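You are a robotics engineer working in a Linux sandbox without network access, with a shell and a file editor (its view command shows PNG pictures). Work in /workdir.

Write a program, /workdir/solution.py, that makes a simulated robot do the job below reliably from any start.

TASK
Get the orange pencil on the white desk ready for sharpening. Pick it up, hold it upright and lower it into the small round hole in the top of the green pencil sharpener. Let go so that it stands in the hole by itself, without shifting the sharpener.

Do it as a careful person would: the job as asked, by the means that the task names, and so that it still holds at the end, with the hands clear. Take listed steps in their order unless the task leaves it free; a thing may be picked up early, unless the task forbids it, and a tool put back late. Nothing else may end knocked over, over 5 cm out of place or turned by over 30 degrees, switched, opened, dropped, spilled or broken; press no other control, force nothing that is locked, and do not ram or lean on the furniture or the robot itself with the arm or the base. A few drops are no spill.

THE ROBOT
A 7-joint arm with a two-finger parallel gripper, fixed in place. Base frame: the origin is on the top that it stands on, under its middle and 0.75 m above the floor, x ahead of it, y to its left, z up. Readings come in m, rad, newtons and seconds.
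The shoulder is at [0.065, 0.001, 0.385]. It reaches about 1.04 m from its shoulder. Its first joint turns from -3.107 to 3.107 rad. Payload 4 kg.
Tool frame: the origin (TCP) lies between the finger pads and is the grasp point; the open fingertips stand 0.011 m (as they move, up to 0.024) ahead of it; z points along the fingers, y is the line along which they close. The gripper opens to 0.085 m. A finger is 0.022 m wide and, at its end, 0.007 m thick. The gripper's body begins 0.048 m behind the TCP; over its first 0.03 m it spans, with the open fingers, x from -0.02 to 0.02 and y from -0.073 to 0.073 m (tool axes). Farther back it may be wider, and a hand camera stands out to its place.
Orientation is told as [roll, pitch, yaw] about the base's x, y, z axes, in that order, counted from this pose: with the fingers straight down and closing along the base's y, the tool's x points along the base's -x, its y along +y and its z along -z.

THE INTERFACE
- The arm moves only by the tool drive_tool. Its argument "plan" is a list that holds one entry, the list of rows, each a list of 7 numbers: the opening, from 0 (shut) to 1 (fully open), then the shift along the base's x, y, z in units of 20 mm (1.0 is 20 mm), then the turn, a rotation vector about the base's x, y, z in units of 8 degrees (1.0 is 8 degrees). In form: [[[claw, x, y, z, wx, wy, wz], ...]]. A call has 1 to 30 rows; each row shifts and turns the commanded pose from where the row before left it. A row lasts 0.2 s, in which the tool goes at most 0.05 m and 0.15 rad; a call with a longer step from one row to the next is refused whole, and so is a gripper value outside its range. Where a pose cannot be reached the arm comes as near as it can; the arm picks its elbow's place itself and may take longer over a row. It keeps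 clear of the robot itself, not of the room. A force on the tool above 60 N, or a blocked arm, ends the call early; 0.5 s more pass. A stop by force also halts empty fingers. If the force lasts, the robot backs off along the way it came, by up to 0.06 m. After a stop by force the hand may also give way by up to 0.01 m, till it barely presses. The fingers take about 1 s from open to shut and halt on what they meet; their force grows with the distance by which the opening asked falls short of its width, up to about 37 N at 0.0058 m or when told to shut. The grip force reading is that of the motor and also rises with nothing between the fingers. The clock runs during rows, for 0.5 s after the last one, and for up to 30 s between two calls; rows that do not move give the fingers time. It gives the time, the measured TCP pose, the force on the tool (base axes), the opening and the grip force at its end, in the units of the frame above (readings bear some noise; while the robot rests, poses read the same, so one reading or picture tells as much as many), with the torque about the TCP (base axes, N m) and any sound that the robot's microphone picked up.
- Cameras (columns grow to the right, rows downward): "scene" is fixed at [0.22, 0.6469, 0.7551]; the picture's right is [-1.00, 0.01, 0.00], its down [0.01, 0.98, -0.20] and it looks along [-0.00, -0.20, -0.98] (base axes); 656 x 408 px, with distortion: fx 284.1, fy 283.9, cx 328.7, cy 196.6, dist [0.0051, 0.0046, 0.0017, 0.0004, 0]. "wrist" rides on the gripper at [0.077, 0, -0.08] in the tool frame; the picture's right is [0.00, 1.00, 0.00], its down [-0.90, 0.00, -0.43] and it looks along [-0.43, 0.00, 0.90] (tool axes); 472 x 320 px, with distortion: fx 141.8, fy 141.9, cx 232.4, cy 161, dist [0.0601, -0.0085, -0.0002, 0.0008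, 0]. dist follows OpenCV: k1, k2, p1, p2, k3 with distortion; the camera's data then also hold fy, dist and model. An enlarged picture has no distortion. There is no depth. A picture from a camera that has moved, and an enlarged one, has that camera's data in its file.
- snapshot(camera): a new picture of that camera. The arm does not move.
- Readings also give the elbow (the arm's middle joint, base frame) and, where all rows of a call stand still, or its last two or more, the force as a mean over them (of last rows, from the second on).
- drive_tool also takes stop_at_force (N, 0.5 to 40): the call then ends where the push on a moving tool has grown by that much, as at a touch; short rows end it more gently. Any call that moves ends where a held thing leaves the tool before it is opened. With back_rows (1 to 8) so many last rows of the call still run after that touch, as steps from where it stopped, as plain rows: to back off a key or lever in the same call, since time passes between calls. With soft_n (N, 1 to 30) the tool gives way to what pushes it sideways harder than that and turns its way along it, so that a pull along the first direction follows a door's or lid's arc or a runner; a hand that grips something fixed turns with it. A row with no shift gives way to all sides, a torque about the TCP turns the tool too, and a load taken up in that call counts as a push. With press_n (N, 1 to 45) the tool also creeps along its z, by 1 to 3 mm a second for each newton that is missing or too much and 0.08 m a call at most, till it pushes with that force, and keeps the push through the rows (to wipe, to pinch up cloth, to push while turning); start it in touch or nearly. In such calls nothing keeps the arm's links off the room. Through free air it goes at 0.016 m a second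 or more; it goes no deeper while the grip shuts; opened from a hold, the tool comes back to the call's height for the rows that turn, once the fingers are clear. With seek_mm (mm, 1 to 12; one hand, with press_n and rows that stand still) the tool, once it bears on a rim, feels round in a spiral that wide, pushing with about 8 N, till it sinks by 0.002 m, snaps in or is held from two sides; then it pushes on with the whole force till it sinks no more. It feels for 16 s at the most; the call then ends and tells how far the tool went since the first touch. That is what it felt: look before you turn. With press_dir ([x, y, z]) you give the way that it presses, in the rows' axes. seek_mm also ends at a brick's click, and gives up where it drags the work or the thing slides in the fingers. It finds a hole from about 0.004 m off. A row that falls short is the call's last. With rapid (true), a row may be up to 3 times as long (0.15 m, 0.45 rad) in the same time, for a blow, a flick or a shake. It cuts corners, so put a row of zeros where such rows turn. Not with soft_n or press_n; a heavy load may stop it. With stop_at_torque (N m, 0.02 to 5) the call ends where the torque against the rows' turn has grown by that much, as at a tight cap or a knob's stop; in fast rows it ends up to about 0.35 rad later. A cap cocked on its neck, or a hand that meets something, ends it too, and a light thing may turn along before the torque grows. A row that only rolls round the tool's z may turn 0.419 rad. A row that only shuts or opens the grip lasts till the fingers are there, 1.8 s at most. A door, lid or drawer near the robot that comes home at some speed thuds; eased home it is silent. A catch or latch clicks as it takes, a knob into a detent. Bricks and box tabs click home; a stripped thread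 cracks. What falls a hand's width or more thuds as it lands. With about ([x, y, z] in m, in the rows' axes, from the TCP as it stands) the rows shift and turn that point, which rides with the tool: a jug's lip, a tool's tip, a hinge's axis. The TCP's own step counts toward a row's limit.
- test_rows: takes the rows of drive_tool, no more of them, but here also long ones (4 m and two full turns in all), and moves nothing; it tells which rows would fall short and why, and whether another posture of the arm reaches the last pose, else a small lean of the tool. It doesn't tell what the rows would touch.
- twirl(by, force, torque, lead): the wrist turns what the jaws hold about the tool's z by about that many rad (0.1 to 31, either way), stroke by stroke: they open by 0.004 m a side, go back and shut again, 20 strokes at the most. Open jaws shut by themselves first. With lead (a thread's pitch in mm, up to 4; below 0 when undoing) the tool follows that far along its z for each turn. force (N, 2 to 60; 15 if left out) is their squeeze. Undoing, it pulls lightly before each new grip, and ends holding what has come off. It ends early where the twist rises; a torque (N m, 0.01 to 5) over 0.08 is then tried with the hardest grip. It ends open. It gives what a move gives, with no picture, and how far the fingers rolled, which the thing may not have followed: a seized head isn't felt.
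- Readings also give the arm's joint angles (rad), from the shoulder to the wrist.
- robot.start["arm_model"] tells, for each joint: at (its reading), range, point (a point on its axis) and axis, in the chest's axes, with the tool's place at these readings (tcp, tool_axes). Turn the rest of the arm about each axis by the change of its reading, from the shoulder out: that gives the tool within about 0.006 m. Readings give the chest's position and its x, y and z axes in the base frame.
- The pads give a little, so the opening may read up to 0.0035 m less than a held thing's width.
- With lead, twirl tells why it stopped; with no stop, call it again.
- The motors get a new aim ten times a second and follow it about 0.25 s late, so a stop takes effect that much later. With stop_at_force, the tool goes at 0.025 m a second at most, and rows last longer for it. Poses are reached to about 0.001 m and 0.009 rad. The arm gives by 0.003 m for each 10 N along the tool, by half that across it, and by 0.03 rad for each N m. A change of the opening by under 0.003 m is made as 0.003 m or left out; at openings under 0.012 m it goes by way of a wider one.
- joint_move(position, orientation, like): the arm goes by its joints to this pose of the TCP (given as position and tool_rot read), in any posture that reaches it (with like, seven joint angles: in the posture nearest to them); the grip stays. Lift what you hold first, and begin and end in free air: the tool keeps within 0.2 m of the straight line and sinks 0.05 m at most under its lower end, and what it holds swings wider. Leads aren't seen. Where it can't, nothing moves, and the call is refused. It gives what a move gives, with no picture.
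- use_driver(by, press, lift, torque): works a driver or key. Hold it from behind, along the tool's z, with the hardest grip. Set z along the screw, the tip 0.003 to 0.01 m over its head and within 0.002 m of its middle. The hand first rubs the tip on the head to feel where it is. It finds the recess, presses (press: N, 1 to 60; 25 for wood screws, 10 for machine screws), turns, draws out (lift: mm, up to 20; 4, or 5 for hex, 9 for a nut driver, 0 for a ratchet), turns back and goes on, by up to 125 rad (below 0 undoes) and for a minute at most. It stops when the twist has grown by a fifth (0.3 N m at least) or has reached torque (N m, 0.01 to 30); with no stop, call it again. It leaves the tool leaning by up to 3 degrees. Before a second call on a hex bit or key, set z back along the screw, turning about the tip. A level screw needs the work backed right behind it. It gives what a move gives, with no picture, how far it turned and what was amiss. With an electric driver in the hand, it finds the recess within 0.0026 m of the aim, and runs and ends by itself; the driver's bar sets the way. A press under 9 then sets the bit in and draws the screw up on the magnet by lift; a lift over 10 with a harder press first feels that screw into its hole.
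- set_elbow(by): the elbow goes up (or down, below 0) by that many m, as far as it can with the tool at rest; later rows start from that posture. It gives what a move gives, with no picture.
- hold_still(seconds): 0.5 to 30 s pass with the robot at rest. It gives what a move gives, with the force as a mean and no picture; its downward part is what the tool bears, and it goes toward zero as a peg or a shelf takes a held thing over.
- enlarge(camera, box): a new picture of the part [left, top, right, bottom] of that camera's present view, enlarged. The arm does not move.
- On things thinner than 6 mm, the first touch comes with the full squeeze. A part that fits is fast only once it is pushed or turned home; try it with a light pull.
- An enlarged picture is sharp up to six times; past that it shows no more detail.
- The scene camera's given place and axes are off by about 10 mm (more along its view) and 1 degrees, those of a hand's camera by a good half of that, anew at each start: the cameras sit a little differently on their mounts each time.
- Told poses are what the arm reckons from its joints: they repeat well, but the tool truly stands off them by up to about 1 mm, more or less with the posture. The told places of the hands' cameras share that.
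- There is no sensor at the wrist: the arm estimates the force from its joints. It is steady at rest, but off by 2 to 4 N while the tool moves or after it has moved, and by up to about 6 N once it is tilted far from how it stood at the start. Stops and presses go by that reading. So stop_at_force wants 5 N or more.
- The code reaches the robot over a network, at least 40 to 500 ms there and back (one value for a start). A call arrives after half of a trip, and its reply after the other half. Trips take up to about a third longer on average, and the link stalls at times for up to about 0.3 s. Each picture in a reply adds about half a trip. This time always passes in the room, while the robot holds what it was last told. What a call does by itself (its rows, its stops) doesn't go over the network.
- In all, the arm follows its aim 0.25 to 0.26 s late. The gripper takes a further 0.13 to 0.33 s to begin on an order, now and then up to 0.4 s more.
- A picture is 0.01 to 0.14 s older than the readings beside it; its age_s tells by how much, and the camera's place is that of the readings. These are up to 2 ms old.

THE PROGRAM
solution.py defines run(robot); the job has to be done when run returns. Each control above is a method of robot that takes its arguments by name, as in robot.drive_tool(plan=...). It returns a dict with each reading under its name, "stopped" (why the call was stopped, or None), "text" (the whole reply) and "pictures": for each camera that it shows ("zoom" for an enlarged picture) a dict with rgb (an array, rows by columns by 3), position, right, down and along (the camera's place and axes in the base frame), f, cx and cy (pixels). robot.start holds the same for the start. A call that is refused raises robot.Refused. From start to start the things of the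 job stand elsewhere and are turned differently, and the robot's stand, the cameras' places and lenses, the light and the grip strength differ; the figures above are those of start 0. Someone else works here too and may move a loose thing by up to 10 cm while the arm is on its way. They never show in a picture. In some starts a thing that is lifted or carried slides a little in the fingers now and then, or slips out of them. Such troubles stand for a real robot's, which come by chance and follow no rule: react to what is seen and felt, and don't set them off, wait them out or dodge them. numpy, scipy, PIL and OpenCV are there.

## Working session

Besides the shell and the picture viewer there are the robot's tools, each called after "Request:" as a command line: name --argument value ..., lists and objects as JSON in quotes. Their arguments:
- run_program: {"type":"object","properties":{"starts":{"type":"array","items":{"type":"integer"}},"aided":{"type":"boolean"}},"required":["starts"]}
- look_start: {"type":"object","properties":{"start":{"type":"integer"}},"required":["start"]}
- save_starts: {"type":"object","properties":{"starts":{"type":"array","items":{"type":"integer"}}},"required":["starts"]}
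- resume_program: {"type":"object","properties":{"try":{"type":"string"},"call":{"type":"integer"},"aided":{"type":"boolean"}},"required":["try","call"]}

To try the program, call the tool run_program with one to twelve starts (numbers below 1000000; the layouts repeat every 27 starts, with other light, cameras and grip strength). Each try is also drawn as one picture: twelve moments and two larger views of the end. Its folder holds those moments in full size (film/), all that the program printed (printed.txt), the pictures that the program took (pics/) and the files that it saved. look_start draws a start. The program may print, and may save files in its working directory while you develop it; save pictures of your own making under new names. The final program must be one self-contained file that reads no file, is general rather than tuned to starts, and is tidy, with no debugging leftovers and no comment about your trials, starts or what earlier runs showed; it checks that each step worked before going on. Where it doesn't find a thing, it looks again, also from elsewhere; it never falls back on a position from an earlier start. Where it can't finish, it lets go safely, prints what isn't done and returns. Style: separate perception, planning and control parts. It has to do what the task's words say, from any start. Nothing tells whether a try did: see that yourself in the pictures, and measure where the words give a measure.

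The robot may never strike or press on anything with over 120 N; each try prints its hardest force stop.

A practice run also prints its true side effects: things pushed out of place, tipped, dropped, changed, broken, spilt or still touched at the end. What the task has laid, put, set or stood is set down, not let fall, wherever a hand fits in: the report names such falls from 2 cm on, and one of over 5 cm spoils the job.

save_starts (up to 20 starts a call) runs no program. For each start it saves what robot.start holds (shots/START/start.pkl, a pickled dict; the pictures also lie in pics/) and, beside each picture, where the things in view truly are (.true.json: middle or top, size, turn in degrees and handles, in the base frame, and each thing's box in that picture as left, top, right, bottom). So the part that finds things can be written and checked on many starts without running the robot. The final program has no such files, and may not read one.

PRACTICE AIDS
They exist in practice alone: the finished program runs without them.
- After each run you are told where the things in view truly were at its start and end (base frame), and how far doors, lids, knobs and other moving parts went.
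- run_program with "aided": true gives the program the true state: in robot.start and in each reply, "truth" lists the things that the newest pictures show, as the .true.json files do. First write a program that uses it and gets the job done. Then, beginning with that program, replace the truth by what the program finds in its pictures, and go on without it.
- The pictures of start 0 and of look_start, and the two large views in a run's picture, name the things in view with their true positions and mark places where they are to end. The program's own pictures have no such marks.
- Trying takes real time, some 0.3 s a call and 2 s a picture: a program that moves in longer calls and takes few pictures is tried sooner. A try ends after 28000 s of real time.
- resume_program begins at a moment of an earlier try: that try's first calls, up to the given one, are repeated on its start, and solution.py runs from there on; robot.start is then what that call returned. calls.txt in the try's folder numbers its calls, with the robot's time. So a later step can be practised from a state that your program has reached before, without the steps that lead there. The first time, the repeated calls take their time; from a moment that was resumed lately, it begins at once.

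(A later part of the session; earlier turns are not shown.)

View /workdir/dev/o.png

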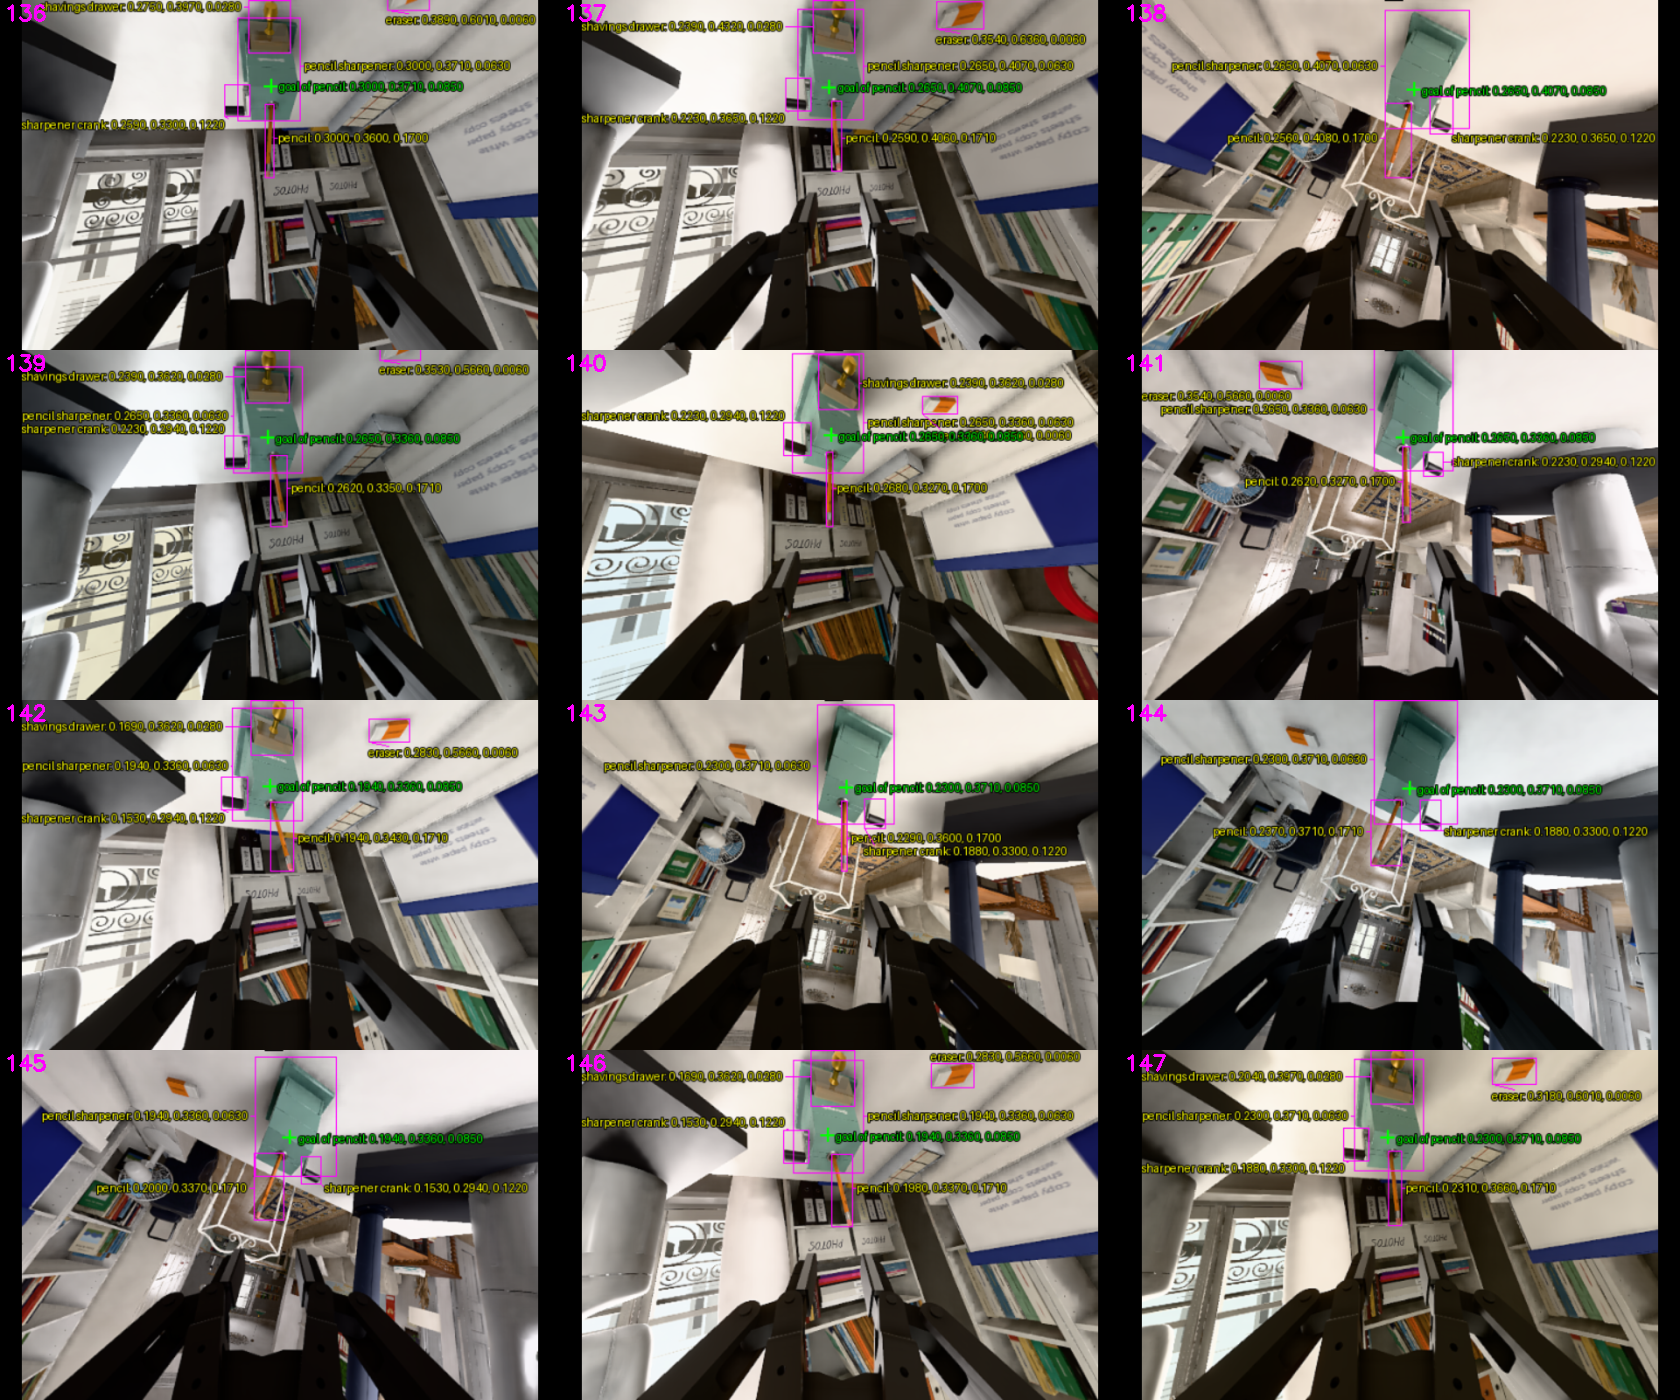

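View /workdir/runs/026_start136/film.png

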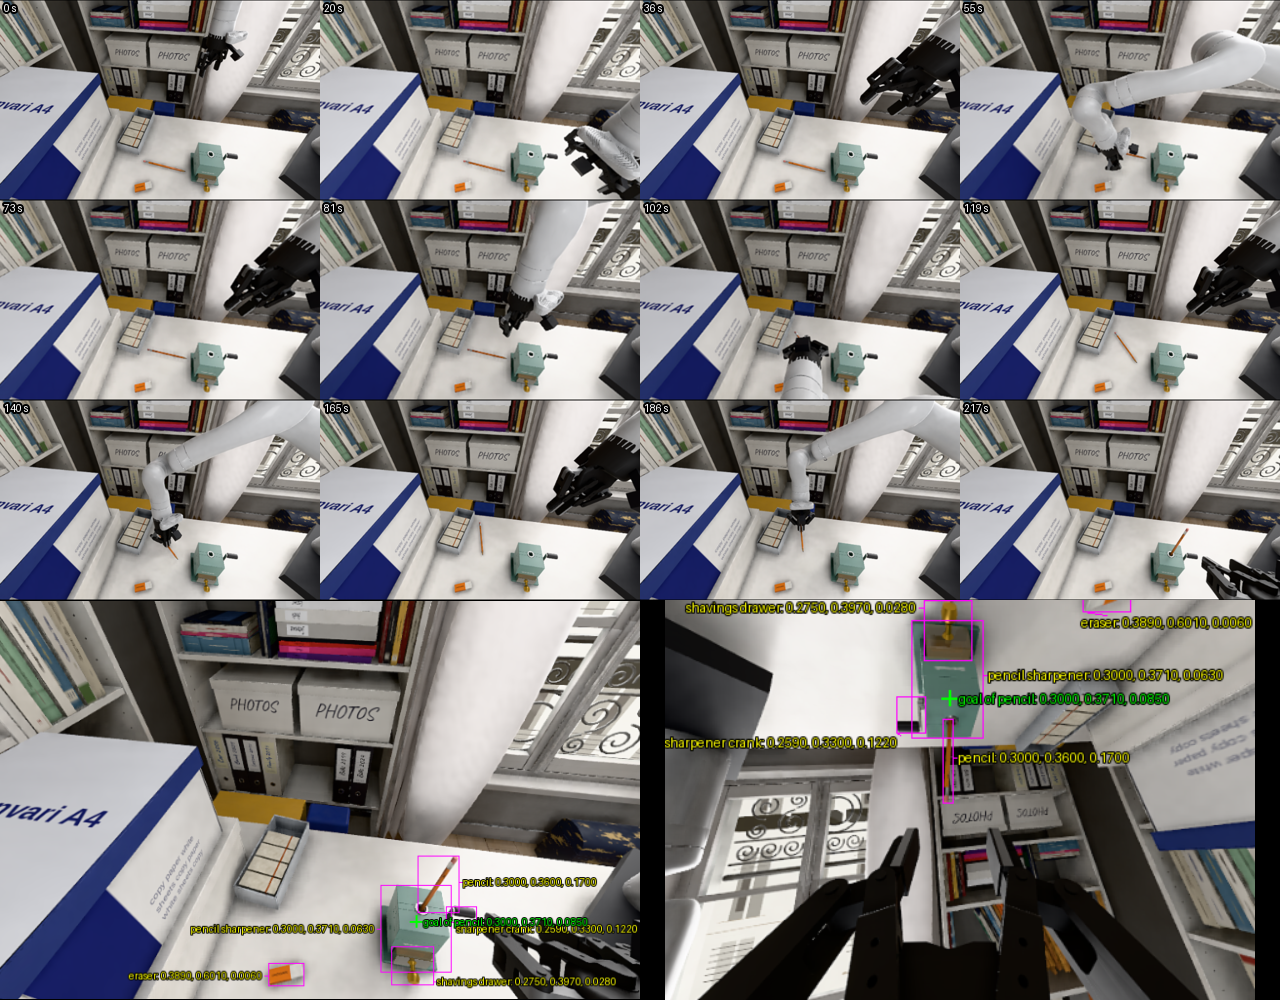

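View /workdir/runs/026_start143/film.png

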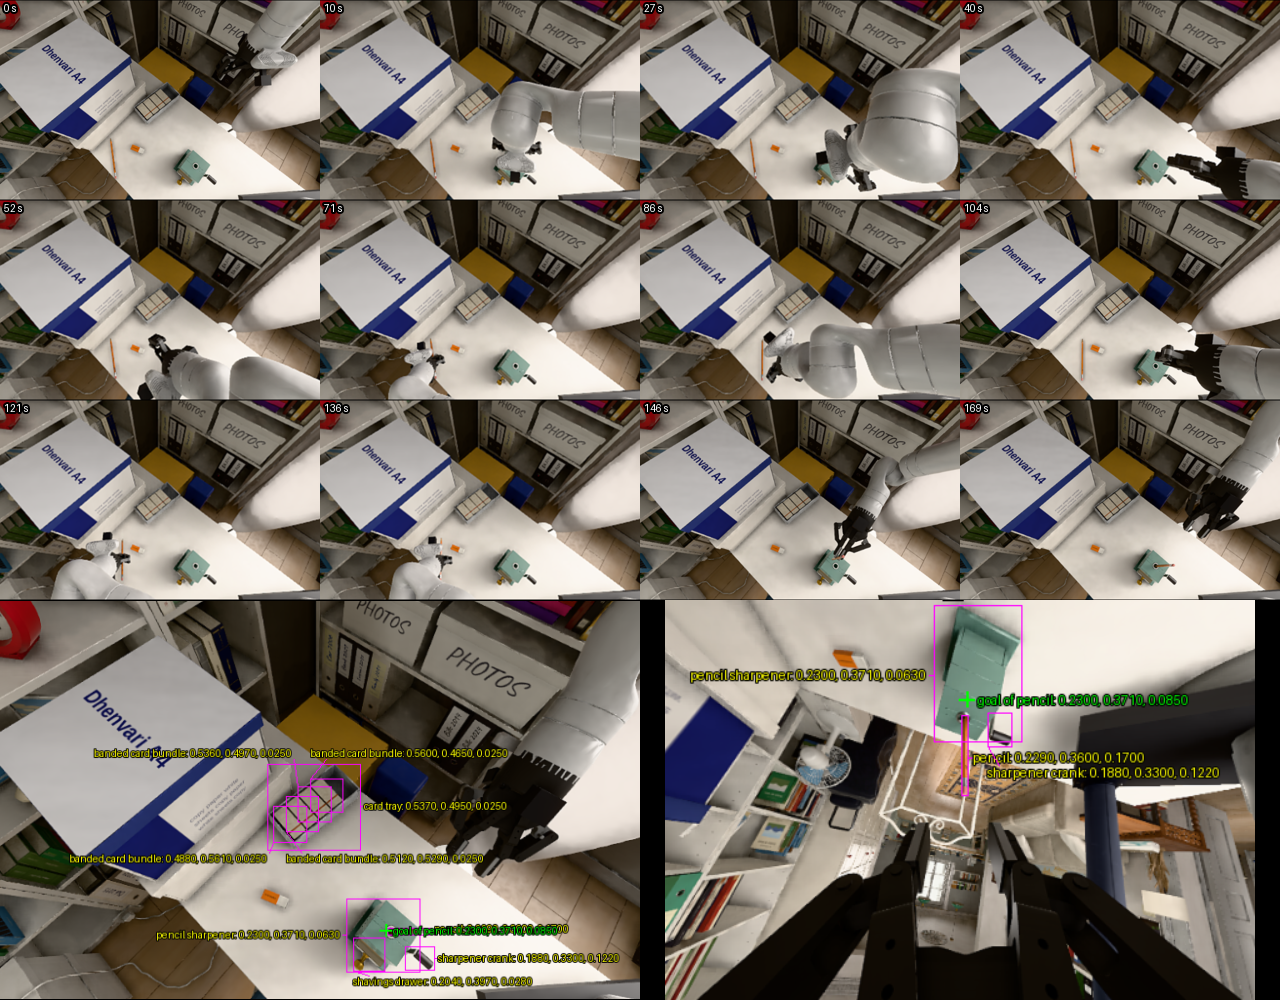

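View /workdir/runs/026_start140/film.png

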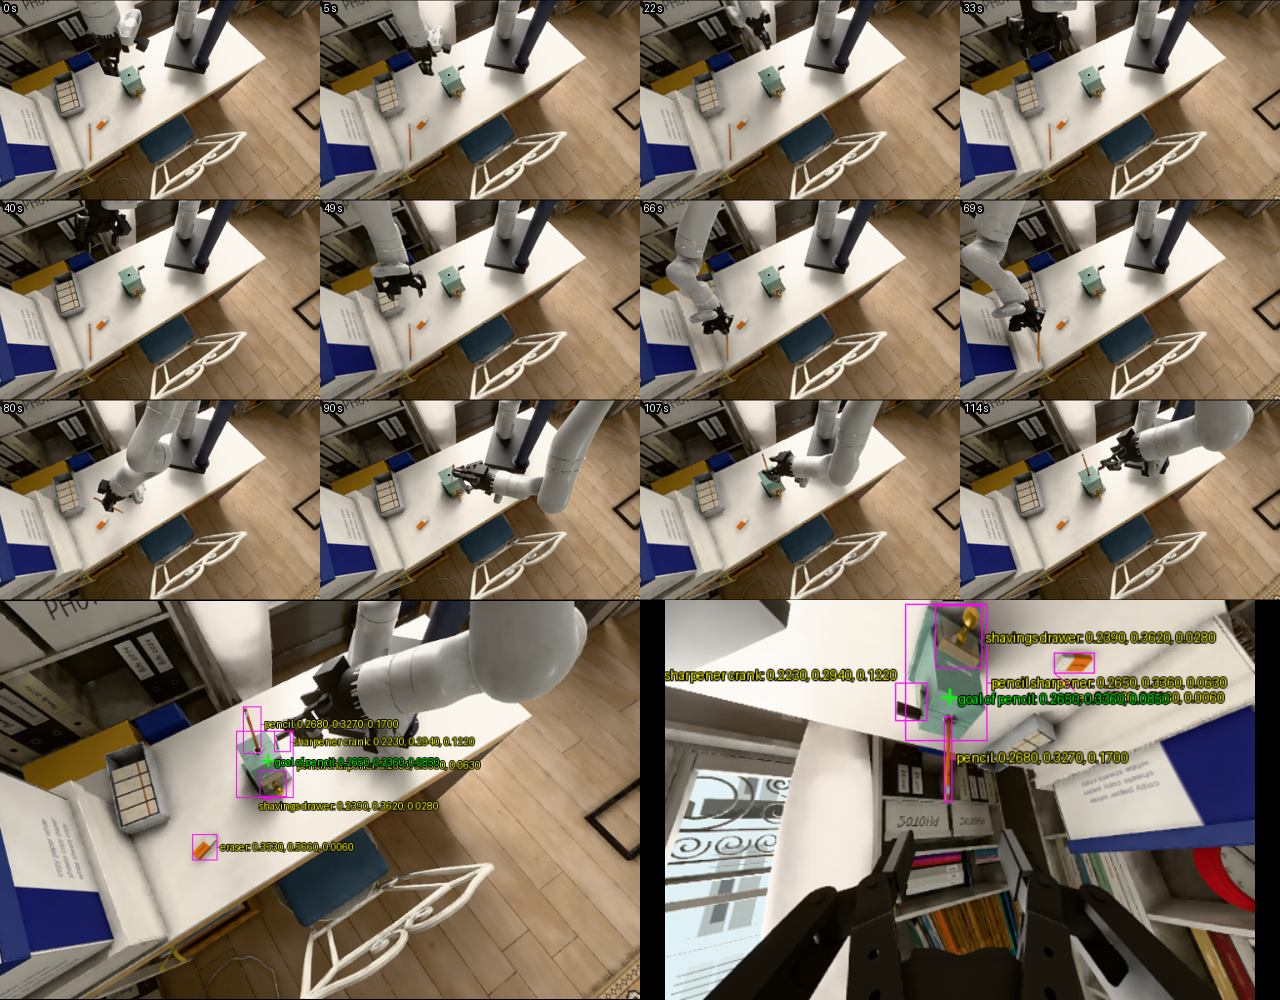

